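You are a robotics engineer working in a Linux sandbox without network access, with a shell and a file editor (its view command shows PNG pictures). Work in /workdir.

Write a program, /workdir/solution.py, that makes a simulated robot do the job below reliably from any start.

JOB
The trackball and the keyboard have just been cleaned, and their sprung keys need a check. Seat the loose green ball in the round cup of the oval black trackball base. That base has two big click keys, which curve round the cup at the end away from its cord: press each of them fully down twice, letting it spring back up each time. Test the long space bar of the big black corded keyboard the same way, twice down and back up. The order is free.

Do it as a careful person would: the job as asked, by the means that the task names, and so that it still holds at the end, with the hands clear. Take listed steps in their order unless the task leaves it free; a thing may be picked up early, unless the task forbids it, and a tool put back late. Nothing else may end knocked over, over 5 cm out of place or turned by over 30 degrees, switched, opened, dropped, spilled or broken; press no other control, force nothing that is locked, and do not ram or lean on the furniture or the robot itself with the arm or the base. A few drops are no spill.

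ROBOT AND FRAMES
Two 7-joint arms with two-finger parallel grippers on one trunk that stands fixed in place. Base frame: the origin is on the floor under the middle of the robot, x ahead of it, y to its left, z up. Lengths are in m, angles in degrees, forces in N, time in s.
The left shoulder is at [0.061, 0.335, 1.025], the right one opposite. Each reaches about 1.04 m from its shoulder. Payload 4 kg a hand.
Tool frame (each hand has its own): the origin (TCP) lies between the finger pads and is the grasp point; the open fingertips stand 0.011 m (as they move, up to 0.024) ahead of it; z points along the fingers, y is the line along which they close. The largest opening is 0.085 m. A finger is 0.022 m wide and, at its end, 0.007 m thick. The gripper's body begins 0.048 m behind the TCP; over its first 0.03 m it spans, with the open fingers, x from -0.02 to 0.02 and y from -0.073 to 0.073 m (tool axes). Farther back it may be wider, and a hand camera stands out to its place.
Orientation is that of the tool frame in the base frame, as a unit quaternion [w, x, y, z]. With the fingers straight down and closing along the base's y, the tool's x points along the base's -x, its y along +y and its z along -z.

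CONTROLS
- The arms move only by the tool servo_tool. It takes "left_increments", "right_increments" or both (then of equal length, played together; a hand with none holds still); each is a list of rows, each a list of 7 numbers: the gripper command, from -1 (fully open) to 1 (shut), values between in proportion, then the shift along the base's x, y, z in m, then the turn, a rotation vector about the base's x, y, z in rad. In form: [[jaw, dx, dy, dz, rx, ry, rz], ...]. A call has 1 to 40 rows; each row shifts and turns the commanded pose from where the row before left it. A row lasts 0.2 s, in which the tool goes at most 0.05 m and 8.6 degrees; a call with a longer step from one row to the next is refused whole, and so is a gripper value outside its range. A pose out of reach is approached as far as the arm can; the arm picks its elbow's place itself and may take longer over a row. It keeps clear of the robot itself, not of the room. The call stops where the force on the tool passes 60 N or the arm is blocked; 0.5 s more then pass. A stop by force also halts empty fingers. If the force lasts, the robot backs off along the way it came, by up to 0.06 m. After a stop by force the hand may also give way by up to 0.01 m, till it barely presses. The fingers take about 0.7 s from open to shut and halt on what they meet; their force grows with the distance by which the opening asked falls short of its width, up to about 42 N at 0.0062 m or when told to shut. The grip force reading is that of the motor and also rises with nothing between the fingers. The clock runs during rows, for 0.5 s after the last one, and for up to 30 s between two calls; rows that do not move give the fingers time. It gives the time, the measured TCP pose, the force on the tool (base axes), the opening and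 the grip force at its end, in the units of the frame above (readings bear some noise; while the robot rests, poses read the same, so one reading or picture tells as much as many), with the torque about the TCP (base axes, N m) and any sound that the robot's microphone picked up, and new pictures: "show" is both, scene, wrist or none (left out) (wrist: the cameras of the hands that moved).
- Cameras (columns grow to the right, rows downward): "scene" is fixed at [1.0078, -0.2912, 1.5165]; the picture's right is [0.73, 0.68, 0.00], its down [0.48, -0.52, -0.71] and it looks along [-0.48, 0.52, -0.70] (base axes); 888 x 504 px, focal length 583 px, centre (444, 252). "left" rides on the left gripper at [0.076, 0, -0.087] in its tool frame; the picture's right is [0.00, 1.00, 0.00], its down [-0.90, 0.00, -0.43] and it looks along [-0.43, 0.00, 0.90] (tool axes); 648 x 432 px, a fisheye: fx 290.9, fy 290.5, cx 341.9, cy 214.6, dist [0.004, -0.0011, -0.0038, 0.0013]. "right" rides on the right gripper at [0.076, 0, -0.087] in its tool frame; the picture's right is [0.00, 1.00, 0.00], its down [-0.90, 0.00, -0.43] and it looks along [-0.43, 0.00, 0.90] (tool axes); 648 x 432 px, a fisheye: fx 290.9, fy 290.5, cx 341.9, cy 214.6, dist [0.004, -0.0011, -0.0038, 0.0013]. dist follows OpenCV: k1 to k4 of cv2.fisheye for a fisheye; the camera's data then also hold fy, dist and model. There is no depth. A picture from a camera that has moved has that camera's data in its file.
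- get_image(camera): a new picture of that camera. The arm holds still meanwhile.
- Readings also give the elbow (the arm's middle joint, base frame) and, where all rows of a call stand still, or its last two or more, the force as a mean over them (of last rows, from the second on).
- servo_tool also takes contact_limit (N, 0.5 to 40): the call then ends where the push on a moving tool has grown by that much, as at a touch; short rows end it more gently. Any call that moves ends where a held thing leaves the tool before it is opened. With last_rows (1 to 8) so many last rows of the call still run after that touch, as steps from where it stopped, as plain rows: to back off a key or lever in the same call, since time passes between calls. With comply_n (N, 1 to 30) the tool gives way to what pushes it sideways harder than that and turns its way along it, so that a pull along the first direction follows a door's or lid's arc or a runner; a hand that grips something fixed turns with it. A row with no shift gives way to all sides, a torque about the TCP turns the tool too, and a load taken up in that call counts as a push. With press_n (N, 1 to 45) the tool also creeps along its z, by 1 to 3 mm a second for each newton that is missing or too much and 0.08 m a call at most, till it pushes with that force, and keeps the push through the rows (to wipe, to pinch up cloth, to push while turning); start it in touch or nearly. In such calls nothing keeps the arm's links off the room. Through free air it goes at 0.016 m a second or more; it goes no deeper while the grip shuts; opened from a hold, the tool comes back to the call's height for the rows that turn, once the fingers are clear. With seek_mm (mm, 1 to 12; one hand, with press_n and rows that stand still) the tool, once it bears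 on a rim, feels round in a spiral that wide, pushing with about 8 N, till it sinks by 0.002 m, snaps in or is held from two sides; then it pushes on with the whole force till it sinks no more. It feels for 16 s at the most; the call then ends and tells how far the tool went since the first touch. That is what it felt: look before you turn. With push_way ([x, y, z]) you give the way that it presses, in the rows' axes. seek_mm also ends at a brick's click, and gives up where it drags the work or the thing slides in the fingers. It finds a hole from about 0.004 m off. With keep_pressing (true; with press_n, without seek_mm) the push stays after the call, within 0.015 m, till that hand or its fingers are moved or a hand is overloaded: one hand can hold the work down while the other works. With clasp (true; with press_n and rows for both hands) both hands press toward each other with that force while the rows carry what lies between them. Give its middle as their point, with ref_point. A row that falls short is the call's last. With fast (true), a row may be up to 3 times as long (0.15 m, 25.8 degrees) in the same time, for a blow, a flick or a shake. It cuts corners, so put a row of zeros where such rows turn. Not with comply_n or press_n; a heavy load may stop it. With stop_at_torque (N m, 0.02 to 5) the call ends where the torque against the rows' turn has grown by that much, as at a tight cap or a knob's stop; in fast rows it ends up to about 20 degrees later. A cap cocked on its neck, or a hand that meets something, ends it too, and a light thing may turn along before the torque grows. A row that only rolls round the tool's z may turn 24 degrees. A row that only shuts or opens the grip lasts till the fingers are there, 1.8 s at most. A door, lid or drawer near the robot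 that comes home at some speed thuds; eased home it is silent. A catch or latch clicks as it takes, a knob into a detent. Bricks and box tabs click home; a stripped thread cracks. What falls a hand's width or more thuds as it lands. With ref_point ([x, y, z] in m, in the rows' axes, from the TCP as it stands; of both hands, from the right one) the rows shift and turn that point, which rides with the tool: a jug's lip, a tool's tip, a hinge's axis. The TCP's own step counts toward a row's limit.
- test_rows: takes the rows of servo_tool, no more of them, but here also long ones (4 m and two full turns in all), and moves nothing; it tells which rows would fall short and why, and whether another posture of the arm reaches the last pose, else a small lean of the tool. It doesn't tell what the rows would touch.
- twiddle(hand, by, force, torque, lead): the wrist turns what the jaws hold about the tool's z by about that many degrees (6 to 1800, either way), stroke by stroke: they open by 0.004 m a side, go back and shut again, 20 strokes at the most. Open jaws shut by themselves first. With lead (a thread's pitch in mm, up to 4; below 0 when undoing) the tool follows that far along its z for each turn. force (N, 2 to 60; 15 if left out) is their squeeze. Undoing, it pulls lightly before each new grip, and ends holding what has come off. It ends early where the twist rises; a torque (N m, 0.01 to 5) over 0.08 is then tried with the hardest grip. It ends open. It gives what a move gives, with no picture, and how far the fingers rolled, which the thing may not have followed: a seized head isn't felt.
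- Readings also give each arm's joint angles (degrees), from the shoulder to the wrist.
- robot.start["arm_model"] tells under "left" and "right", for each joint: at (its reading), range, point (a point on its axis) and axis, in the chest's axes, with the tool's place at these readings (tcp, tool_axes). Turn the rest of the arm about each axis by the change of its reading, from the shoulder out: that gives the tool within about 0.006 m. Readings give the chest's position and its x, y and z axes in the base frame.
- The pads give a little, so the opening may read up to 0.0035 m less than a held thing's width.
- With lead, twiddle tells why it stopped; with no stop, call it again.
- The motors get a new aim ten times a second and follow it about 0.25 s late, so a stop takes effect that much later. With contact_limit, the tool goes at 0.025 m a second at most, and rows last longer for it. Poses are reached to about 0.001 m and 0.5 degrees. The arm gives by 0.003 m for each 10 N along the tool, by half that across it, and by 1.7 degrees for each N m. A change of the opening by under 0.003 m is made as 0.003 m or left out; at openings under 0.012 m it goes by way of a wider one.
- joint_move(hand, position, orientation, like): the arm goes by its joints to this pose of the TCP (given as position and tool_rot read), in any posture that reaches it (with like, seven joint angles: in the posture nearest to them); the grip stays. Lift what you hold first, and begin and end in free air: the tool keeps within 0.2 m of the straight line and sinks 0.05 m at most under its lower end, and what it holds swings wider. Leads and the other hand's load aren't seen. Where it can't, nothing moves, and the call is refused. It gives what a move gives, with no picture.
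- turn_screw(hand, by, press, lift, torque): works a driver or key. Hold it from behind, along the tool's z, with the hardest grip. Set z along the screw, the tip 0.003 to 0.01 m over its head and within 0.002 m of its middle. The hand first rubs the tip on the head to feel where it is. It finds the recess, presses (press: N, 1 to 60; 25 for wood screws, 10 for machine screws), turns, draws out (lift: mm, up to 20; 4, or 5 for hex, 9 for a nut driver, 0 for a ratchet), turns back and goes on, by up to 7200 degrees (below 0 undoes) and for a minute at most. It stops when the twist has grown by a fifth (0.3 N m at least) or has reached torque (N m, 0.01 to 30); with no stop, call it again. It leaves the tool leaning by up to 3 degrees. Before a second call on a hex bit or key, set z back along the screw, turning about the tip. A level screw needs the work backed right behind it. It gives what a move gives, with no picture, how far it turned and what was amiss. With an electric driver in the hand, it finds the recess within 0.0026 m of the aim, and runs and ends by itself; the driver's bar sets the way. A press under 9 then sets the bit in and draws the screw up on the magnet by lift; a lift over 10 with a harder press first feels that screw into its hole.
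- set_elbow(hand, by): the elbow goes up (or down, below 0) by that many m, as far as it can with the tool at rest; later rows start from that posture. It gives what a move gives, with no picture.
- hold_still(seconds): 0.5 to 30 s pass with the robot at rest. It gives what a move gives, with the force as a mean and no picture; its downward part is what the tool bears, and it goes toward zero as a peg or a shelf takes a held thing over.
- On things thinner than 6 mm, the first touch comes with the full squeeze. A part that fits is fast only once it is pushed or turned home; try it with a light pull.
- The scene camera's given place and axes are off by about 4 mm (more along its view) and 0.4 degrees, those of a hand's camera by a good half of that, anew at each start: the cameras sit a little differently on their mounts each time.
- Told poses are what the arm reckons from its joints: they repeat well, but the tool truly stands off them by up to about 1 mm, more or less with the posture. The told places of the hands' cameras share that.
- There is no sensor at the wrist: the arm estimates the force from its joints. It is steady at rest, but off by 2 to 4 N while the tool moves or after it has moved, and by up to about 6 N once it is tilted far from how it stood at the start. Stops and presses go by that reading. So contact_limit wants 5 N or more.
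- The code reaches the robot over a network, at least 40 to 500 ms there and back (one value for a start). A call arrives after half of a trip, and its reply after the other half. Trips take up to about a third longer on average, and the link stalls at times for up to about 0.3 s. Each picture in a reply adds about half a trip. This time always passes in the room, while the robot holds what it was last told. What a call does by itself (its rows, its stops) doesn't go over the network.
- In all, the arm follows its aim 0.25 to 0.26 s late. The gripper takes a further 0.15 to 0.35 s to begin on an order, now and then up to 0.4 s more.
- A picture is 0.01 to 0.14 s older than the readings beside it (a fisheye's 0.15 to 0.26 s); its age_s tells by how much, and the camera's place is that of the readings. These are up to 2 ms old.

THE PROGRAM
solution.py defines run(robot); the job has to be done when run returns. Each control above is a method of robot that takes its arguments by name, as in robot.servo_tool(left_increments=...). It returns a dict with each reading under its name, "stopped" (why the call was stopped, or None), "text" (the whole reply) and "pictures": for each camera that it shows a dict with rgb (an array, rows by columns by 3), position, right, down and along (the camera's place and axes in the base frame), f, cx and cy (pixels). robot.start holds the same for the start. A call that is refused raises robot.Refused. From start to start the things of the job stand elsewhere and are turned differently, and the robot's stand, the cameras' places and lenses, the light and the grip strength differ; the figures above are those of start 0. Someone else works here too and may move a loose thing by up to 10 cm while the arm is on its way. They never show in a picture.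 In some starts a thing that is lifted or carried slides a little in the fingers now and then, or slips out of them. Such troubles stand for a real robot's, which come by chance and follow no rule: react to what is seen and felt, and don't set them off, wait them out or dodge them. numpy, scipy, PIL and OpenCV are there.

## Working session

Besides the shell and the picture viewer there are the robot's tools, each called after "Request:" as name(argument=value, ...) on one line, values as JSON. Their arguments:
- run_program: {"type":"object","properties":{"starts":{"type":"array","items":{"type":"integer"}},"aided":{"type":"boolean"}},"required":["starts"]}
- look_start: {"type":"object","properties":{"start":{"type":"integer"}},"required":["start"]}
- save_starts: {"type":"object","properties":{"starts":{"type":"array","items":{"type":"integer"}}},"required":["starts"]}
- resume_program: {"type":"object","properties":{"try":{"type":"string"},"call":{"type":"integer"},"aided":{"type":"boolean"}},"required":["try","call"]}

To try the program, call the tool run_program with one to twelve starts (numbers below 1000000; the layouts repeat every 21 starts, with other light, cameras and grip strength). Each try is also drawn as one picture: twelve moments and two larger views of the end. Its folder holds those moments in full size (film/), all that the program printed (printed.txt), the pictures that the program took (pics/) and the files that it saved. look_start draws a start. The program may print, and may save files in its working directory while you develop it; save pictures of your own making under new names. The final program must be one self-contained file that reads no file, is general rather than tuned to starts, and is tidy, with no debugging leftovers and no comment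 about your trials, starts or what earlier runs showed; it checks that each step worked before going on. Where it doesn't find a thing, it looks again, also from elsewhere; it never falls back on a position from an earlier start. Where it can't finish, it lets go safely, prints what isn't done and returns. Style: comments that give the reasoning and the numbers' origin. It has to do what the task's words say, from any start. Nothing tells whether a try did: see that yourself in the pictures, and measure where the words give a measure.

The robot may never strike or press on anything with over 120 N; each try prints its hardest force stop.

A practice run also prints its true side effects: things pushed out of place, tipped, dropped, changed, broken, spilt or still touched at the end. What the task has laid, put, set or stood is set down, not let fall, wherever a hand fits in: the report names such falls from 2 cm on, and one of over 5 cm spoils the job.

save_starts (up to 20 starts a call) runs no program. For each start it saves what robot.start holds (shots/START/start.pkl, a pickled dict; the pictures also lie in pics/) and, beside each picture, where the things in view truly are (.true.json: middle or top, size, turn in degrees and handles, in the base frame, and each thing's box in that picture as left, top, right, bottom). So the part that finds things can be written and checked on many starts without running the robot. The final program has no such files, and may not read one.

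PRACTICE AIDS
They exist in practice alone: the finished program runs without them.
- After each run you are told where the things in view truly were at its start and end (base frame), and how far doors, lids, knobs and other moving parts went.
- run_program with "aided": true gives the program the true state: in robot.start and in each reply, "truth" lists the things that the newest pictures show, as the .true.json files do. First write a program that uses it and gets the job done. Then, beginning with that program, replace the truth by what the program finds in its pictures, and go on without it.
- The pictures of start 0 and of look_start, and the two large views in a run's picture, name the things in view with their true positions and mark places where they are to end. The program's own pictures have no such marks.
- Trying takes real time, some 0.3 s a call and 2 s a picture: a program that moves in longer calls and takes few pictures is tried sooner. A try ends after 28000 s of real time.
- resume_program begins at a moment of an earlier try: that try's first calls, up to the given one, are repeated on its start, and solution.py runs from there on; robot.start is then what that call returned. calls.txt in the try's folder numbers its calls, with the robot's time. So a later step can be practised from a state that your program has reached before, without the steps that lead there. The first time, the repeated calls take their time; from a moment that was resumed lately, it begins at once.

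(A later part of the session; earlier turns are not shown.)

Request:
run_program(starts=[21000,42001,63002,84003,105004,210007,420010,630015,840019])

```text
start 21000: the program ran to its end; ended at 152 s after 65 calls; force stops 0; side effects: none; picture: runs/035_start21000/film.png
truly, at the start (base frame, m): trackball ball middle [0.436, 0.323, 0.791], turned 97.0 degrees; trackball cup top [0.888, 0.136, 0.775], turned -45.0 degrees; right click key middle [0.878, 0.091, 0.783], slid to -0.0 (shut 0.0, open 0.001); left click key middle [0.842, 0.137, 0.783], slid to -0.0 (shut 0.0, open 0.001); space key middle [0.487, 0.395, 0.788], slid to -0.0 (shut 0.0, open 0.004); letter x key middle [0.46, 0.451, 0.789], slid to -0.0 (shut 0.0, open 0.004); letter c key middle [0.473, 0.437, 0.789], slid to -0.0 (shut 0.0, open 0.004); letter z key middle [0.447, 0.465, 0.789], slid to -0.0 (shut 0.0, open 0.004); letter d key middle [0.48, 0.457, 0.79], slid to -0.0 (shut 0.0, open 0.004); letter s key middle [0.467, 0.471, 0.79], slid to -0.0 (shut 0.0, open 0.004); alt key middle [0.438, 0.447, 0.788], slid to -0.0 (shut 0.0, open 0.004); letter f key middle [0.493, 0.444, 0.79], slid to -0.0 (shut 0.0, open 0.004); letter a key middle [0.454, 0.485, 0.79], slid to -0.0 (shut 0.0, open 0.004); letter v key middle [0.486, 0.424, 0.789], slid to -0.0 (shut 0.0, open 0.004); letter e key middle [0.491, 0.474, 0.791], slid to -0.0 (shut 0.0, open 0.004); system key middle [0.421, 0.464, 0.788], slid to -0.0 (shut 0.0, open 0.004)
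truly, at the end (base frame, m): trackball ball middle [0.886, 0.138, 0.802], turned 76.0 degrees; trackball cup top [0.886, 0.138, 0.775], turned -42.0 degrees; right click key middle [0.878, 0.092, 0.783], slid to -0.0 (shut 0.0, open 0.001); left click key middle [0.84, 0.136, 0.783], slid to -0.0 (shut 0.0, open 0.001); space key middle [0.487, 0.395, 0.788], slid to -0.0 (shut 0.0, open 0.004); control key middle [0.405, 0.481, 0.788], slid to -0.0 (shut 0.0, open 0.004); shift key middle [0.426, 0.487, 0.789], slid to -0.0 (shut 0.0, open 0.004); system key middle [0.421, 0.464, 0.788], slid to -0.0 (shut 0.0, open 0.004); caps key middle [0.436, 0.504, 0.79], slid to -0.0 (shut 0.0, open 0.004); alt key middle [0.438, 0.447, 0.788], slid to -0.0 (shut 0.0, open 0.004); tab key middle [0.448, 0.519, 0.791], slid to -0.0 (shut 0.0, open 0.004); letter z key middle [0.447, 0.465, 0.789], slid to -0.0 (shut 0.0, open 0.004); letter a key middle [0.454, 0.485, 0.79], slid to -0.0 (shut 0.0, open 0.004); backtick key middle [0.459, 0.536, 0.792], slid to -0.0 (shut 0.0, open 0.004); letter q key middle [0.465, 0.502, 0.791], slid to -0.0 (shut 0.0, open 0.004); letter x key middle [0.46, 0.451, 0.789], slid to -0.0 (shut 0.0, open 0.004)
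truly, parts that move: right click key slides from 0 (shut) to 1 (open) mm: -0 at the start, -0 to -0 on the way, -0 at the end; left click key slides from 0 (shut) to 1 (open) mm: -0 at the start, -0 to -0 on the way, -0 at the end; space key slides from 0 (shut) to 4 (open) mm: -0 at the start, -0 to -0 on the way, -0 at the end; letter x key slides from 0 (shut) to 4 (open) mm: -0 at the start, -0 to -0 on the way, -0 at the end; letter c key slides from 0 (shut) to 4 (open) mm: -0 at the start, -0 to -0 on the way, -0 at the end; letter z key slides from 0 (shut) to 4 (open) mm: -0 at the start, -0 to -0 on the way, -0 at the end; letter d key slides from 0 (shut) to 4 (open) mm: -0 at the start, -0 to -0 on the way, -0 at the end; letter s key slides from 0 (shut) to 4 (open) mm: -0 at the start, -0 to -0 on the way, -0 at the end
done: space bar pressed twice
done: left click key pressed twice
done: right click key pressed twice
done: ball seated
done: hands clear

start 42001: the program ran to its end; ended at 144 s after 65 calls; force stops 0; side effects: none; picture: runs/035_start42001/film.png
truly, at the start (base frame, m): trackball ball middle [0.47, 0.304, 0.791], turned 76.0 degrees; trackball cup top [0.888, 0.136, 0.775], turned -45.0 degrees; right click key middle [0.878, 0.091, 0.783], slid to -0.0 (shut 0.0, open 0.001); left click key middle [0.842, 0.137, 0.783], slid to -0.0 (shut 0.0, open 0.001); space key middle [0.487, 0.395, 0.788], slid to -0.0 (shut 0.0, open 0.004); letter b key middle [0.499, 0.41, 0.789], slid to -0.0 (shut 0.0, open 0.004); letter v key middle [0.486, 0.424, 0.789], slid to -0.0 (shut 0.0, open 0.004); letter g key middle [0.507, 0.43, 0.79], slid to -0.0 (shut 0.0, open 0.004); letter n key middle [0.512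, 0.396, 0.789], slid to -0.0 (shut 0.0, open 0.004); letter h key middle [0.52, 0.416, 0.79], slid to -0.0 (shut 0.0, open 0.004); letter f key middle [0.493, 0.444, 0.79], slid to -0.0 (shut 0.0, open 0.004); letter c key middle [0.473, 0.437, 0.789], slid to -0.0 (shut 0.0, open 0.004); letter t key middle [0.517, 0.446, 0.791], slid to -0.0 (shut 0.0, open 0.004); letter y key middle [0.53, 0.433, 0.791], slid to -0.0 (shut 0.0, open 0.004); letter j key middle [0.533, 0.402, 0.79], slid to -0.0 (shut 0.0, open 0.004); letter d key middle [0.48, 0.457, 0.79], slid to -0.0 (shut 0.0, open 0.004)
truly, at the end (base frame, m): trackball ball middle [0.887, 0.137, 0.802], turned 40.0 degrees; trackball cup top [0.888, 0.136, 0.775], turned -45.0 degrees; right click key middle [0.878, 0.091, 0.783], slid to -0.0 (shut 0.0, open 0.001); left click key middle [0.842, 0.137, 0.783], slid to -0.0 (shut 0.0, open 0.001); space key middle [0.487, 0.395, 0.788], slid to -0.0 (shut 0.0, open 0.004); control key middle [0.405, 0.481, 0.788], slid to -0.0 (shut 0.0, open 0.004); shift key middle [0.426, 0.487, 0.789], slid to -0.0 (shut 0.0, open 0.004); system key middle [0.421, 0.464, 0.788], slid to -0.0 (shut 0.0, open 0.004); caps key middle [0.436, 0.504, 0.79], slid to -0.0 (shut 0.0, open 0.004); alt key middle [0.438, 0.447, 0.788], slid to -0.0 (shut 0.0, open 0.004); tab key middle [0.448, 0.519, 0.791], slid to -0.0 (shut 0.0, open 0.004); letter z key middle [0.447, 0.465, 0.789], slid to -0.0 (shut 0.0, open 0.004); letter a key middle [0.454, 0.485, 0.79], slid to -0.0 (shut 0.0, open 0.004); backtick key middle [0.459, 0.536, 0.792], slid to -0.0 (shut 0.0, open 0.004); letter q key middle [0.465, 0.502, 0.791], slid to -0.0 (shut 0.0, open 0.004); letter x key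 middle [0.46, 0.451, 0.789], slid to -0.0 (shut 0.0, open 0.004)
truly, parts that move: right click key slides from 0 (shut) to 1 (open) mm: -0 at the start, -0 to -0 on the way, -0 at the end; left click key slides from 0 (shut) to 1 (open) mm: -0 at the start, -0 to -0 on the way, -0 at the end; space key slides from 0 (shut) to 4 (open) mm: -0 at the start, -0 to -0 on the way, -0 at the end; letter b key slides from 0 (shut) to 4 (open) mm: -0 at the start, -0 to -0 on the way, -0 at the end; letter v key slides from 0 (shut) to 4 (open) mm: -0 at the start, -0 to -0 on the way, -0 at the end; letter g key slides from 0 (shut) to 4 (open) mm: -0 at the start, -0 to -0 on the way, -0 at the end; letter n key slides from 0 (shut) to 4 (open) mm: -0 at the start, -0 to -0 on the way, -0 at the end; letter h key slides from 0 (shut) to 4 (open) mm: -0 at the start, -0 to -0 on the way, -0 at the end
done: space bar pressed twice
done: left click key pressed twice
done: right click key pressed twice
done: ball seated
done: hands clear

start 63002: the program ran to its end; ended at 165 s after 65 calls; force stops 0; side effects: none; picture: runs/035_start63002/film.png
truly, at the start (base frame, m): trackball ball middle [0.467, 0.372, 0.791], turned 92.0 degrees; trackball cup top [0.959, 0.136, 0.775], turned -45.0 degrees; right click key middle [0.948, 0.091, 0.783], slid to -0.0 (shut 0.0, open 0.001); left click key middle [0.912, 0.137, 0.783], slid to -0.0 (shut 0.0, open 0.001); space key middle [0.558, 0.395, 0.788], slid to -0.0 (shut 0.0, open 0.004); letter z key middle [0.517, 0.465, 0.789], slid to -0.0 (shut 0.0, open 0.004); shift key middle [0.496, 0.487, 0.789], slid to -0.0 (shut 0.0, open 0.004); system key middle [0.492, 0.464, 0.788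], slid to -0.0 (shut 0.0, open 0.004); letter a key middle [0.525, 0.485, 0.79], slid to -0.0 (shut 0.0, open 0.004); alt key middle [0.509, 0.447, 0.788], slid to -0.0 (shut 0.0, open 0.004); caps key middle [0.507, 0.504, 0.79], slid to -0.0 (shut 0.0, open 0.004); letter s key middle [0.538, 0.471, 0.79], slid to -0.0 (shut 0.0, open 0.004); control key middle [0.476, 0.481, 0.788], slid to -0.0 (shut 0.0, open 0.004); letter x key middle [0.531, 0.451, 0.789], slid to -0.0 (shut 0.0, open 0.004); letter q key middle [0.535, 0.502, 0.791], slid to -0.0 (shut 0.0, open 0.004); letter w key middle [0.548, 0.488, 0.791], slid to -0.0 (shut 0.0, open 0.004)
truly, at the end (base frame, m): trackball ball middle [0.957, 0.136, 0.802], turned 79.0 degrees; trackball cup top [0.959, 0.136, 0.775], turned -45.0 degrees; right click key middle [0.948, 0.091, 0.783], slid to -0.0 (shut 0.0, open 0.001); left click key middle [0.912, 0.137, 0.783], slid to -0.0 (shut 0.0, open 0.001); space key middle [0.558, 0.395, 0.788], slid to -0.0 (shut 0.0, open 0.004); control key middle [0.476, 0.481, 0.788], slid to -0.0 (shut 0.0, open 0.004); system key middle [0.492, 0.464, 0.788], slid to -0.0 (shut 0.0, open 0.004); shift key middle [0.496, 0.487, 0.789], slid to -0.0 (shut 0.0, open 0.004); caps key middle [0.507, 0.504, 0.79], slid to -0.0 (shut 0.0, open 0.004); alt key middle [0.509, 0.447, 0.788], slid to -0.0 (shut 0.0, open 0.004); tab key middle [0.519, 0.519, 0.791], slid to -0.0 (shut 0.0, open 0.004); letter z key middle [0.518, 0.465, 0.789], slid to -0.0 (shut 0.0, open 0.004); letter a key middle [0.525, 0.485, 0.79], slid to -0.0 (shut 0.0, open 0.004); backtick key middle [0.53, 0.536, 0.792], slid to -0.0 (shut 0.0, open 0.004); letter q key middle [0.535, 0.502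, 0.791], slid to -0.0 (shut 0.0, open 0.004); letter x key middle [0.531, 0.451, 0.789], slid to -0.0 (shut 0.0, open 0.004)
truly, parts that move: right click key slides from 0 (shut) to 1 (open) mm: -0 at the start, -0 to -0 on the way, -0 at the end; left click key slides from 0 (shut) to 1 (open) mm: -0 at the start, -0 to -0 on the way, -0 at the end; space key slides from 0 (shut) to 4 (open) mm: -0 at the start, -0 to -0 on the way, -0 at the end; letter z key slides from 0 (shut) to 4 (open) mm: -0 at the start, -0 to -0 on the way, -0 at the end; shift key slides from 0 (shut) to 4 (open) mm: -0 at the start, -0 to -0 on the way, -0 at the end; system key slides from 0 (shut) to 4 (open) mm: -0 at the start, -0 to -0 on the way, -0 at the end; letter a key slides from 0 (shut) to 4 (open) mm: -0 at the start, -0 to -0 on the way, -0 at the end; alt key slides from 0 (shut) to 4 (open) mm: -0 at the start, -0 to -0 on the way, -0 at the end
done: space bar pressed twice
done: left click key pressed twice
done: right click key pressed twice
done: ball seated
done: hands clear

start 84003: the program ran to its end; ended at 158 s after 65 calls; force stops 0; side effects: none; picture: runs/035_start84003/film.png
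truly, at the start (base frame, m): trackball ball middle [0.511, 0.327, 0.791], turned -51.0 degrees; trackball cup top [0.923, 0.172, 0.775], turned -45.0 degrees; right click key middle [0.913, 0.127, 0.783], slid to -0.0 (shut 0.0, open 0.001); left click key middle [0.877, 0.173, 0.783], slid to -0.0 (shut 0.0, open 0.001); space key middle [0.522, 0.43, 0.788], slid to -0.0 (shut 0.0, open 0.004); letter n key middle [0.548, 0.431, 0.789], slid to -0.0 (shut 0.0, open 0.004); letter m key middle [0.561, 0.417, 0.789], slid to -0.0 (shut 0.0, open 0.004); second alt key middle [0.572, 0.378, 0.788], slid to -0.0 (shut 0.0, open 0.004); letter b key middle [0.535, 0.445, 0.789], slid to -0.0 (shut 0.0, open 0.004); comma key middle [0.574, 0.404, 0.789], slid to -0.0 (shut 0.0, open 0.004); letter v key middle [0.521, 0.459, 0.789], slid to -0.0 (shut 0.0, open 0.004); dot key middle [0.587, 0.39, 0.789], slid to -0.0 (shut 0.0, open 0.004); letter j key middle [0.568, 0.438, 0.79], slid to -0.0 (shut 0.0, open 0.004); letter h key middle [0.555, 0.451, 0.79], slid to -0.0 (shut 0.0, open 0.004); letter k key middle [0.581, 0.424, 0.79], slid to -0.0 (shut 0.0, open 0.004); function key middle [0.588, 0.361, 0.788], slid to -0.0 (shut 0.0, open 0.004)
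truly, at the end (base frame, m): trackball ball middle [0.924, 0.173, 0.802], turned -87.0 degrees; trackball cup top [0.923, 0.172, 0.775], turned -45.0 degrees; right click key middle [0.913, 0.127, 0.783], slid to -0.0 (shut 0.0, open 0.001); left click key middle [0.877, 0.173, 0.783], slid to -0.0 (shut 0.0, open 0.001); space key middle [0.522, 0.43, 0.788], slid to -0.0 (shut 0.0, open 0.004); control key middle [0.44, 0.517, 0.788], slid to -0.0 (shut 0.0, open 0.004); system key middle [0.457, 0.499, 0.788], slid to -0.0 (shut 0.0, open 0.004); shift key middle [0.461, 0.523, 0.789], slid to -0.0 (shut 0.0, open 0.004); alt key middle [0.473, 0.482, 0.788], slid to -0.0 (shut 0.0, open 0.004); caps key middle [0.471, 0.539, 0.79], slid to -0.0 (shut 0.0, open 0.004); letter z key middle [0.482, 0.5, 0.789], slid to -0.0 (shut 0.0, open 0.004); letter a key middle [0.489, 0.52, 0.79], slid to -0.0 (shut 0.0, open 0.004); tab key middle [0.484, 0.554, 0.791], slid to -0.0 (shut 0.0, open 0.004); letter x key middle [0.495, 0.487, 0.789], slid to -0.0 (shut 0.0, open 0.004); letter s key middle [0.503, 0.507, 0.79], slid to -0.0 (shut 0.0, open 0.004); letter q key middle [0.5, 0.537, 0.791], slid to -0.0 (shut 0.0, open 0.004)
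truly, parts that move: right click key slides from 0 (shut) to 1 (open) mm: -0 at the start, -0 to -0 on the way, -0 at the end; left click key slides from 0 (shut) to 1 (open) mm: -0 at the start, -0 to -0 on the way, -0 at the end; space key slides from 0 (shut) to 4 (open) mm: -0 at the start, -0 to -0 on the way, -0 at the end; letter n key slides from 0 (shut) to 4 (open) mm: -0 at the start, -0 to -0 on the way, -0 at the end; letter m key slides from 0 (shut) to 4 (open) mm: -0 at the start, -0 to -0 on the way, -0 at the end; second alt key slides from 0 (shut) to 4 (open) mm: -0 at the start, -0 to -0 on the way, -0 at the end; letter b key slides from 0 (shut) to 4 (open) mm: -0 at the start, -0 to -0 on the way, -0 at the end; comma key slides from 0 (shut) to 4 (open) mm: -0 at the start, -0 to -0 on the way, -0 at the end
done: space bar pressed twice
done: left click key pressed twice
done: right click key pressed twice
done: ball seated
done: hands clear

start 105004: the program ran to its end; ended at 142 s after 65 calls; force stops 0; side effects: none; picture: runs/035_start105004/film.png
truly, at the start (base frame, m): trackball ball middle [0.325, 0.499, 0.791], turned 124.0 degrees; trackball cup top [0.888, 0.137, 0.775], turned -45.0 degrees; right click key middle [0.877, 0.091, 0.783], slid to -0.0 (shut 0.0, open 0.001); left click key middle [0.841, 0.138, 0.783], slid to -0.0 (shut 0.0, open 0.001); space key middle [0.487, 0.395, 0.788], slid to -0.0 (shut 0.0, open 0.004); letter h key middle [0.519, 0.416, 0.79], slid to -0.0 (shut 0.0, open 0.004); letter b key middle [0.499, 0.41, 0.789], slid to -0.0 (shut 0.0, open 0.004); letter g key middle [0.506, 0.43, 0.79], slid to -0.0 (shut 0.0, open 0.004); letter n key middle [0.512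, 0.396, 0.789], slid to -0.0 (shut 0.0, open 0.004); letter j key middle [0.533, 0.402, 0.79], slid to -0.0 (shut 0.0, open 0.004); letter v key middle [0.486, 0.424, 0.789], slid to -0.0 (shut 0.0, open 0.004); letter y key middle [0.53, 0.433, 0.791], slid to -0.0 (shut 0.0, open 0.004); letter u key middle [0.543, 0.419, 0.791], slid to -0.0 (shut 0.0, open 0.004); letter t key middle [0.517, 0.447, 0.791], slid to -0.0 (shut 0.0, open 0.004); letter m key middle [0.525, 0.382, 0.789], slid to -0.0 (shut 0.0, open 0.004); letter f key middle [0.493, 0.444, 0.79], slid to -0.0 (shut 0.0, open 0.004)
truly, at the end (base frame, m): trackball ball middle [0.887, 0.137, 0.802], turned 81.0 degrees; trackball cup top [0.888, 0.137, 0.775], turned -45.0 degrees; right click key middle [0.877, 0.092, 0.783], slid to -0.0 (shut 0.0, open 0.001); left click key middle [0.842, 0.138, 0.783], slid to -0.0 (shut 0.0, open 0.001); space key middle [0.487, 0.395, 0.788], slid to -0.0 (shut 0.0, open 0.004); control key middle [0.405, 0.481, 0.788], slid to -0.0 (shut 0.0, open 0.004); shift key middle [0.425, 0.488, 0.789], slid to -0.0 (shut 0.0, open 0.004); system key middle [0.421, 0.464, 0.788], slid to -0.0 (shut 0.0, open 0.004); caps key middle [0.436, 0.504, 0.79], slid to -0.0 (shut 0.0, open 0.004); alt key middle [0.438, 0.447, 0.788], slid to -0.0 (shut 0.0, open 0.004); tab key middle [0.448, 0.519, 0.791], slid to -0.0 (shut 0.0, open 0.004); letter z key middle [0.447, 0.465, 0.789], slid to -0.0 (shut 0.0, open 0.004); letter a key middle [0.454, 0.485, 0.79], slid to -0.0 (shut 0.0, open 0.004); backtick key middle [0.459, 0.536, 0.792], slid to -0.0 (shut 0.0, open 0.004); letter q key middle [0.465, 0.502, 0.791], slid to -0.0 (shut 0.0, open 0.004); letter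 x key middle [0.46, 0.451, 0.789], slid to -0.0 (shut 0.0, open 0.004)
truly, parts that move: right click key slides from 0 (shut) to 1 (open) mm: -0 at the start, -0 to -0 on the way, -0 at the end; left click key slides from 0 (shut) to 1 (open) mm: -0 at the start, -0 to -0 on the way, -0 at the end; space key slides from 0 (shut) to 4 (open) mm: -0 at the start, -0 to -0 on the way, -0 at the end; letter h key slides from 0 (shut) to 4 (open) mm: -0 at the start, -0 to -0 on the way, -0 at the end; letter b key slides from 0 (shut) to 4 (open) mm: -0 at the start, -0 to -0 on the way, -0 at the end; letter g key slides from 0 (shut) to 4 (open) mm: -0 at the start, -0 to -0 on the way, -0 at the end; letter n key slides from 0 (shut) to 4 (open) mm: -0 at the start, -0 to -0 on the way, -0 at the end; letter j key slides from 0 (shut) to 4 (open) mm: -0 at the start, -0 to -0 on the way, -0 at the end
done: space bar pressed twice
done: left click key pressed twice
done: right click key pressed twice
done: ball seated
done: hands clear

start 210007: the program ran to its end; ended at 141 s after 65 calls; force stops 0; side effects: none; picture: runs/035_start210007/film.png
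truly, at the start (base frame, m): trackball ball middle [0.502, 0.322, 0.791], turned 29.0 degrees; trackball cup top [0.923, 0.172, 0.775], turned -45.0 degrees; right click key middle [0.913, 0.127, 0.783], slid to -0.0 (shut 0.0, open 0.001); left click key middle [0.877, 0.173, 0.783], slid to -0.0 (shut 0.0, open 0.001); space key middle [0.522, 0.43, 0.788], slid to -0.0 (shut 0.0, open 0.004); alt key middle [0.473, 0.482, 0.788], slid to -0.0 (shut 0.0, open 0.004); letter b key middle [0.535, 0.445, 0.789], slid to -0.0 (shut 0.0, open 0.004); letter v key middle [0.521, 0.459, 0.789], slid to -0.0 (shut 0.0, open 0.004); letter n key middle [0.548, 0.431, 0.789], slid to -0.0 (shut 0.0, open 0.004); letter c key middle [0.508, 0.473, 0.789], slid to -0.0 (shut 0.0, open 0.004); second alt key middle [0.572, 0.378, 0.788], slid to -0.0 (shut 0.0, open 0.004); letter m key middle [0.561, 0.417, 0.789], slid to -0.0 (shut 0.0, open 0.004); letter x key middle [0.495, 0.487, 0.789], slid to -0.0 (shut 0.0, open 0.004); system key middle [0.457, 0.499, 0.788], slid to -0.0 (shut 0.0, open 0.004); comma key middle [0.574, 0.404, 0.789], slid to -0.0 (shut 0.0, open 0.004); letter z key middle [0.482, 0.5, 0.789], slid to -0.0 (shut 0.0, open 0.004)
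truly, at the end (base frame, m): trackball ball middle [0.923, 0.171, 0.802], turned 19.0 degrees; trackball cup top [0.923, 0.172, 0.775], turned -45.0 degrees; right click key middle [0.913, 0.127, 0.783], slid to -0.0 (shut 0.0, open 0.001); left click key middle [0.877, 0.173, 0.783], slid to -0.0 (shut 0.0, open 0.001); space key middle [0.522, 0.43, 0.788], slid to -0.0 (shut 0.0, open 0.004); control key middle [0.44, 0.517, 0.788], slid to -0.0 (shut 0.0, open 0.004); system key middle [0.457, 0.499, 0.788], slid to -0.0 (shut 0.0, open 0.004); shift key middle [0.461, 0.523, 0.789], slid to -0.0 (shut 0.0, open 0.004); alt key middle [0.473, 0.482, 0.788], slid to -0.0 (shut 0.0, open 0.004); caps key middle [0.471, 0.539, 0.79], slid to -0.0 (shut 0.0, open 0.004); letter z key middle [0.482, 0.5, 0.789], slid to -0.0 (shut 0.0, open 0.004); letter a key middle [0.489, 0.52, 0.79], slid to -0.0 (shut 0.0, open 0.004); letter x key middle [0.495, 0.487, 0.789], slid to -0.0 (shut 0.0, open 0.004); tab key middle [0.484, 0.554, 0.791], slid to -0.0 (shut 0.0, open 0.004); letter s key middle [0.503, 0.507, 0.79], slid to -0.0 (shut 0.0, open 0.004); letter q key middle [0.5, 0.537, 0.791], slid to -0.0 (shut 0.0, open 0.004)
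truly, parts that move: right click key slides from 0 (shut) to 1 (open) mm: -0 at the start, -0 to -0 on the way, -0 at the end; left click key slides from 0 (shut) to 1 (open) mm: -0 at the start, -0 to -0 on the way, -0 at the end; space key slides from 0 (shut) to 4 (open) mm: -0 at the start, -0 to -0 on the way, -0 at the end; alt key slides from 0 (shut) to 4 (open) mm: -0 at the start, -0 to -0 on the way, -0 at the end; letter b key slides from 0 (shut) to 4 (open) mm: -0 at the start, -0 to -0 on the way, -0 at the end; letter v key slides from 0 (shut) to 4 (open) mm: -0 at the start, -0 to -0 on the way, -0 at the end; letter n key slides from 0 (shut) to 4 (open) mm: -0 at the start, -0 to -0 on the way, -0 at the end; letter c key slides from 0 (shut) to 4 (open) mm: -0 at the start, -0 to -0 on the way, -0 at the end
done: space bar pressed twice
done: left click key pressed twice
done: right click key pressed twice
done: ball seated
done: hands clear

start 420010: the program ran to its end; ended at 163 s after 64 calls; force stops 0; side effects: none; picture: runs/035_start420010/film.png
truly, at the start (base frame, m): trackball ball middle [0.493, 0.264, 0.791], turned -65.0 degrees; trackball cup top [0.888, 0.137, 0.775], turned -45.0 degrees; right click key middle [0.877, 0.091, 0.783], slid to -0.0 (shut 0.0, open 0.001); left click key middle [0.841, 0.138, 0.783], slid to -0.0 (shut 0.0, open 0.001); space key middle [0.487, 0.395, 0.788], slid to -0.0 (shut 0.0, open 0.004); second alt key middle [0.536, 0.343, 0.788], slid to -0.0 (shut 0.0, open 0.004); function key middle [0.552, 0.326, 0.788], slid to -0.0 (shut 0.0, open 0.004); comma key middle [0.538, 0.368, 0.789], slid to -0.0 (shut 0.0, open 0.004); letter m key middle [0.525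, 0.382, 0.789], slid to -0.0 (shut 0.0, open 0.004); dot key middle [0.552, 0.355, 0.789], slid to -0.0 (shut 0.0, open 0.004); letter n key middle [0.512, 0.396, 0.789], slid to -0.0 (shut 0.0, open 0.004); menu key middle [0.569, 0.309, 0.788], slid to -0.0 (shut 0.0, open 0.004); slash key middle [0.565, 0.341, 0.789], slid to -0.0 (shut 0.0, open 0.004); letter b key middle [0.499, 0.41, 0.789], slid to -0.0 (shut 0.0, open 0.004); letter k key middle [0.546, 0.389, 0.79], slid to -0.0 (shut 0.0, open 0.004); letter l key middle [0.559, 0.375, 0.79], slid to -0.0 (shut 0.0, open 0.004)
truly, at the end (base frame, m): trackball ball middle [0.889, 0.133, 0.802], turned -90.0 degrees; trackball cup top [0.889, 0.133, 0.775], turned -43.0 degrees; right click key middle [0.88, 0.088, 0.783], slid to -0.0 (shut 0.0, open 0.001); left click key middle [0.842, 0.132, 0.783], slid to -0.0 (shut 0.0, open 0.001); space key middle [0.487, 0.395, 0.788], slid to -0.0 (shut 0.0, open 0.004); control key middle [0.405, 0.481, 0.788], slid to -0.0 (shut 0.0, open 0.004); shift key middle [0.425, 0.488, 0.789], slid to -0.0 (shut 0.0, open 0.004); system key middle [0.421, 0.464, 0.788], slid to -0.0 (shut 0.0, open 0.004); caps key middle [0.436, 0.504, 0.79], slid to -0.0 (shut 0.0, open 0.004); alt key middle [0.438, 0.447, 0.788], slid to -0.0 (shut 0.0, open 0.004); tab key middle [0.448, 0.519, 0.791], slid to -0.0 (shut 0.0, open 0.004); letter z key middle [0.447, 0.465, 0.789], slid to -0.0 (shut 0.0, open 0.004); letter a key middle [0.454, 0.485, 0.79], slid to -0.0 (shut 0.0, open 0.004); backtick key middle [0.459, 0.536, 0.792], slid to -0.0 (shut 0.0, open 0.004); letter q key middle [0.465, 0.502, 0.791], slid to -0.0 (shut 0.0, open 0.004); letter x key middle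 [0.46, 0.451, 0.789], slid to -0.0 (shut 0.0, open 0.004)
truly, parts that move: right click key slides from 0 (shut) to 1 (open) mm: -0 at the start, -0 to -0 on the way, -0 at the end; left click key slides from 0 (shut) to 1 (open) mm: -0 at the start, -0 to -0 on the way, -0 at the end; space key slides from 0 (shut) to 4 (open) mm: -0 at the start, -0 to -0 on the way, -0 at the end; second alt key slides from 0 (shut) to 4 (open) mm: -0 at the start, -0 to -0 on the way, -0 at the end; function key slides from 0 (shut) to 4 (open) mm: -0 at the start, -0 to -0 on the way, -0 at the end; comma key slides from 0 (shut) to 4 (open) mm: -0 at the start, -0 to -0 on the way, -0 at the end; letter m key slides from 0 (shut) to 4 (open) mm: -0 at the start, -0 to -0 on the way, -0 at the end; dot key slides from 0 (shut) to 4 (open) mm: -0 at the start, -0 to -0 on the way, -0 at the end
done: space bar pressed twice
done: left click key pressed twice
done: right click key pressed twice
done: ball seated
done: hands clear

start 630015: the program ran to its end; ended at 169 s after 65 calls; force stops 0; side effects: none; picture: runs/035_start630015/film.png
truly, at the start (base frame, m): trackball ball middle [0.411, 0.358, 0.791], turned -147.0 degrees; trackball cup top [0.888, 0.137, 0.775], turned -45.0 degrees; right click key middle [0.877, 0.091, 0.783], slid to -0.0 (shut 0.0, open 0.001); left click key middle [0.841, 0.138, 0.783], slid to -0.0 (shut 0.0, open 0.001); space key middle [0.487, 0.395, 0.788], slid to -0.0 (shut 0.0, open 0.004); letter v key middle [0.486, 0.424, 0.789], slid to -0.0 (shut 0.0, open 0.004); letter b key middle [0.499, 0.41, 0.789], slid to -0.0 (shut 0.0, open 0.004); letter g key middle [0.506, 0.43, 0.79], slid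 to -0.0 (shut 0.0, open 0.004); letter c key middle [0.473, 0.438, 0.789], slid to -0.0 (shut 0.0, open 0.004); letter f key middle [0.493, 0.444, 0.79], slid to -0.0 (shut 0.0, open 0.004); letter n key middle [0.512, 0.396, 0.789], slid to -0.0 (shut 0.0, open 0.004); letter h key middle [0.519, 0.416, 0.79], slid to -0.0 (shut 0.0, open 0.004); letter t key middle [0.517, 0.447, 0.791], slid to -0.0 (shut 0.0, open 0.004); letter d key middle [0.48, 0.458, 0.79], slid to -0.0 (shut 0.0, open 0.004); letter y key middle [0.53, 0.433, 0.791], slid to -0.0 (shut 0.0, open 0.004); letter j key middle [0.533, 0.402, 0.79], slid to -0.0 (shut 0.0, open 0.004)
truly, at the end (base frame, m): trackball ball middle [0.889, 0.136, 0.802], turned -180.0 degrees; trackball cup top [0.888, 0.137, 0.775], turned -45.0 degrees; right click key middle [0.878, 0.091, 0.783], slid to -0.0 (shut 0.0, open 0.001); left click key middle [0.842, 0.138, 0.783], slid to -0.0 (shut 0.0, open 0.001); space key middle [0.487, 0.395, 0.788], slid to -0.0 (shut 0.0, open 0.004); control key middle [0.405, 0.481, 0.788], slid to -0.0 (shut 0.0, open 0.004); shift key middle [0.425, 0.488, 0.789], slid to -0.0 (shut 0.0, open 0.004); system key middle [0.421, 0.464, 0.788], slid to -0.0 (shut 0.0, open 0.004); caps key middle [0.436, 0.504, 0.79], slid to -0.0 (shut 0.0, open 0.004); alt key middle [0.438, 0.447, 0.788], slid to -0.0 (shut 0.0, open 0.004); tab key middle [0.448, 0.519, 0.791], slid to -0.0 (shut 0.0, open 0.004); letter z key middle [0.447, 0.465, 0.789], slid to -0.0 (shut 0.0, open 0.004); letter a key middle [0.454, 0.485, 0.79], slid to -0.0 (shut 0.0, open 0.004); backtick key middle [0.459, 0.536, 0.792], slid to -0.0 (shut 0.0, open 0.004); letter q key middle [0.465, 0.502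, 0.791], slid to -0.0 (shut 0.0, open 0.004); letter x key middle [0.46, 0.451, 0.789], slid to -0.0 (shut 0.0, open 0.004)
truly, parts that move: right click key slides from 0 (shut) to 1 (open) mm: -0 at the start, -0 to -0 on the way, -0 at the end; left click key slides from 0 (shut) to 1 (open) mm: -0 at the start, -0 to -0 on the way, -0 at the end; space key slides from 0 (shut) to 4 (open) mm: -0 at the start, -0 to -0 on the way, -0 at the end; letter v key slides from 0 (shut) to 4 (open) mm: -0 at the start, -0 to -0 on the way, -0 at the end; letter b key slides from 0 (shut) to 4 (open) mm: -0 at the start, -0 to -0 on the way, -0 at the end; letter g key slides from 0 (shut) to 4 (open) mm: -0 at the start, -0 to -0 on the way, -0 at the end; letter c key slides from 0 (shut) to 4 (open) mm: -0 at the start, -0 to -0 on the way, -0 at the end; letter f key slides from 0 (shut) to 4 (open) mm: -0 at the start, -0 to -0 on the way, -0 at the end
done: space bar pressed twice
done: left click key pressed twice
done: right click key pressed twice
done: ball seated
done: hands clear

start 840019: the program ran to its end; ended at 146 s after 66 calls; force stops 0; side effects: none; picture: runs/035_start840019/film.png
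truly, at the start (base frame, m): trackball ball middle [0.376, 0.48, 0.791], turned -175.0 degrees; trackball cup top [0.923, 0.101, 0.775], turned -45.0 degrees; right click key middle [0.913, 0.056, 0.783], slid to -0.0 (shut 0.0, open 0.001); left click key middle [0.877, 0.102, 0.783], slid to -0.0 (shut 0.0, open 0.001); space key middle [0.522, 0.36, 0.788], slid to -0.0 (shut 0.0, open 0.004); shift key middle [0.461, 0.452, 0.789], slid to -0.0 (shut 0.0, open 0.004); system key middle [0.457, 0.429, 0.788], slid to -0.0 (shut 0.0, open 0.004); caps key middle [0.471, 0.469, 0.79], slid to -0.0 (shut 0.0, open 0.004); control key middle [0.44, 0.446, 0.788], slid to -0.0 (shut 0.0, open 0.004); letter z key middle [0.482, 0.43, 0.789], slid to -0.0 (shut 0.0, open 0.004); letter a key middle [0.489, 0.45, 0.79], slid to -0.0 (shut 0.0, open 0.004); alt key middle [0.473, 0.412, 0.788], slid to -0.0 (shut 0.0, open 0.004); letter s key middle [0.502, 0.436, 0.79], slid to -0.0 (shut 0.0, open 0.004); letter q key middle [0.5, 0.467, 0.791], slid to -0.0 (shut 0.0, open 0.004); tab key middle [0.483, 0.484, 0.791], slid to -0.0 (shut 0.0, open 0.004); letter x key middle [0.495, 0.416, 0.789], slid to -0.0 (shut 0.0, open 0.004)
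truly, at the end (base frame, m): trackball ball middle [0.924, 0.102, 0.802], turned 173.0 degrees; trackball cup top [0.923, 0.101, 0.775], turned -45.0 degrees; right click key middle [0.913, 0.056, 0.783], slid to -0.0 (shut 0.0, open 0.001); left click key middle [0.877, 0.102, 0.783], slid to -0.0 (shut 0.0, open 0.001); space key middle [0.522, 0.36, 0.788], slid to -0.0 (shut 0.0, open 0.004); control key middle [0.44, 0.446, 0.788], slid to -0.0 (shut 0.0, open 0.004); shift key middle [0.461, 0.452, 0.789], slid to -0.0 (shut 0.0, open 0.004); system key middle [0.457, 0.429, 0.788], slid to -0.0 (shut 0.0, open 0.004); caps key middle [0.471, 0.469, 0.79], slid to -0.0 (shut 0.0, open 0.004); tab key middle [0.483, 0.484, 0.791], slid to -0.0 (shut 0.0, open 0.004); backtick key middle [0.494, 0.5, 0.792], slid to -0.0 (shut 0.0, open 0.004); letter a key middle [0.489, 0.45, 0.79], slid to -0.0 (shut 0.0, open 0.004); letter z key middle [0.482, 0.43, 0.789], slid to -0.0 (shut 0.0, open 0.004); alt key middle [0.473, 0.412, 0.788], slid to -0.0 (shut 0.0, open 0.004); letter q key middle [0.5, 0.467, 0.791], slid to -0.0 (shut 0.0, open 0.004); one key middle [0.507, 0.487, 0.792], slid to -0.0 (shut 0.0, open 0.004)
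truly, parts that move: right click key slides from 0 (shut) to 1 (open) mm: -0 at the start, -0 to -0 on the way, -0 at the end; left click key slides from 0 (shut) to 1 (open) mm: -0 at the start, -0 to -0 on the way, -0 at the end; space key slides from 0 (shut) to 4 (open) mm: -0 at the start, -0 to -0 on the way, -0 at the end; shift key slides from 0 (shut) to 4 (open) mm: -0 at the start, -0 to -0 on the way, -0 at the end; system key slides from 0 (shut) to 4 (open) mm: -0 at the start, -0 to -0 on the way, -0 at the end; caps key slides from 0 (shut) to 4 (open) mm: -0 at the start, -0 to -0 on the way, -0 at the end; control key slides from 0 (shut) to 4 (open) mm: -0 at the start, -0 to -0 on the way, -0 at the end; letter z key slides from 0 (shut) to 4 (open) mm: -0 at the start, -0 to -0 on the way, -0 at the end
done: space bar pressed twice
done: left click key pressed twice
done: right click key pressed twice
done: ball seated
done: hands clear
```

```bash
cd /workdir && for d in runs/032_start*; do grep -E "^DBG [0-9]+ " $d/log.txt | grep -cE "click|thud"; done | tr '\n' ' '; echo; grep -h thud runs/032_start*/log.txt | head -3; cmp solution.py runs/035_start420010/solution.py && echo same; grep -c DBG solution.py; python3 - <<'EOF'
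from PIL import Image
import glob
ds = sorted(glob.glob('/workdir/runs/03[45]_start*'), key=lambda p: int(p.split('start')[-1]))
W, H = 216, 144
m = Image.new('RGB', (W * 7, H * 3))
for i, d in enumerate(ds):
    p = sorted(glob.glob(d + '/pics/*.png'))[-1]
    m.paste(Image.open(p).convert('RGB').crop((162, 60, 522, 300)).resize((W, H)), (W * (i % 7), H * (i // 7)))
m.save('/workdir/dev/final_seated.png')
EOF
```

```text
6 6 6 6 6 6 6 6 6 6 6 6 
same
0
```

View /workdir/dev/final_seated.png

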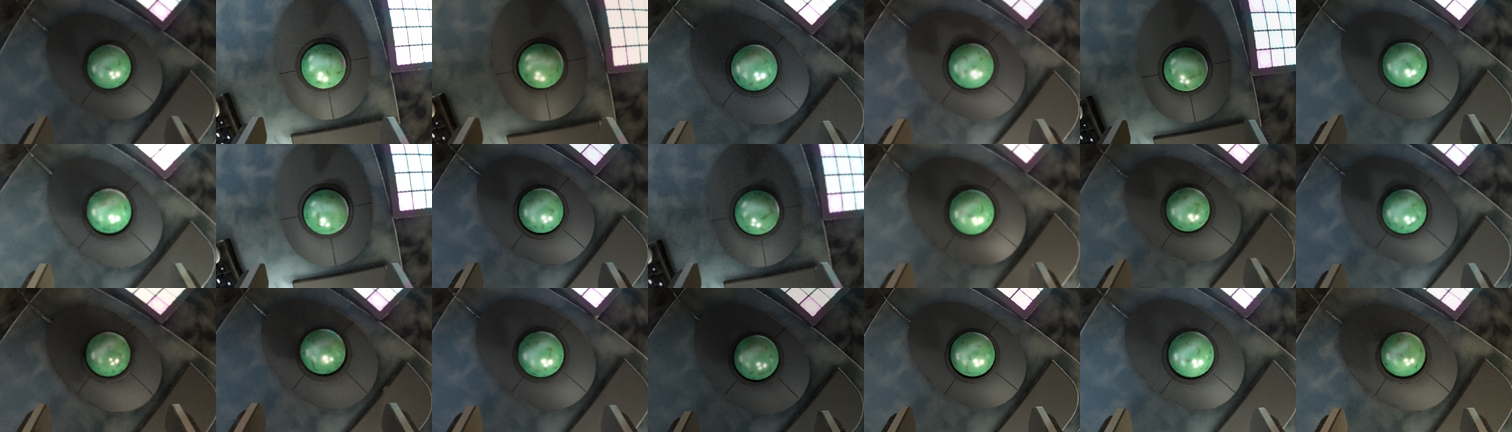

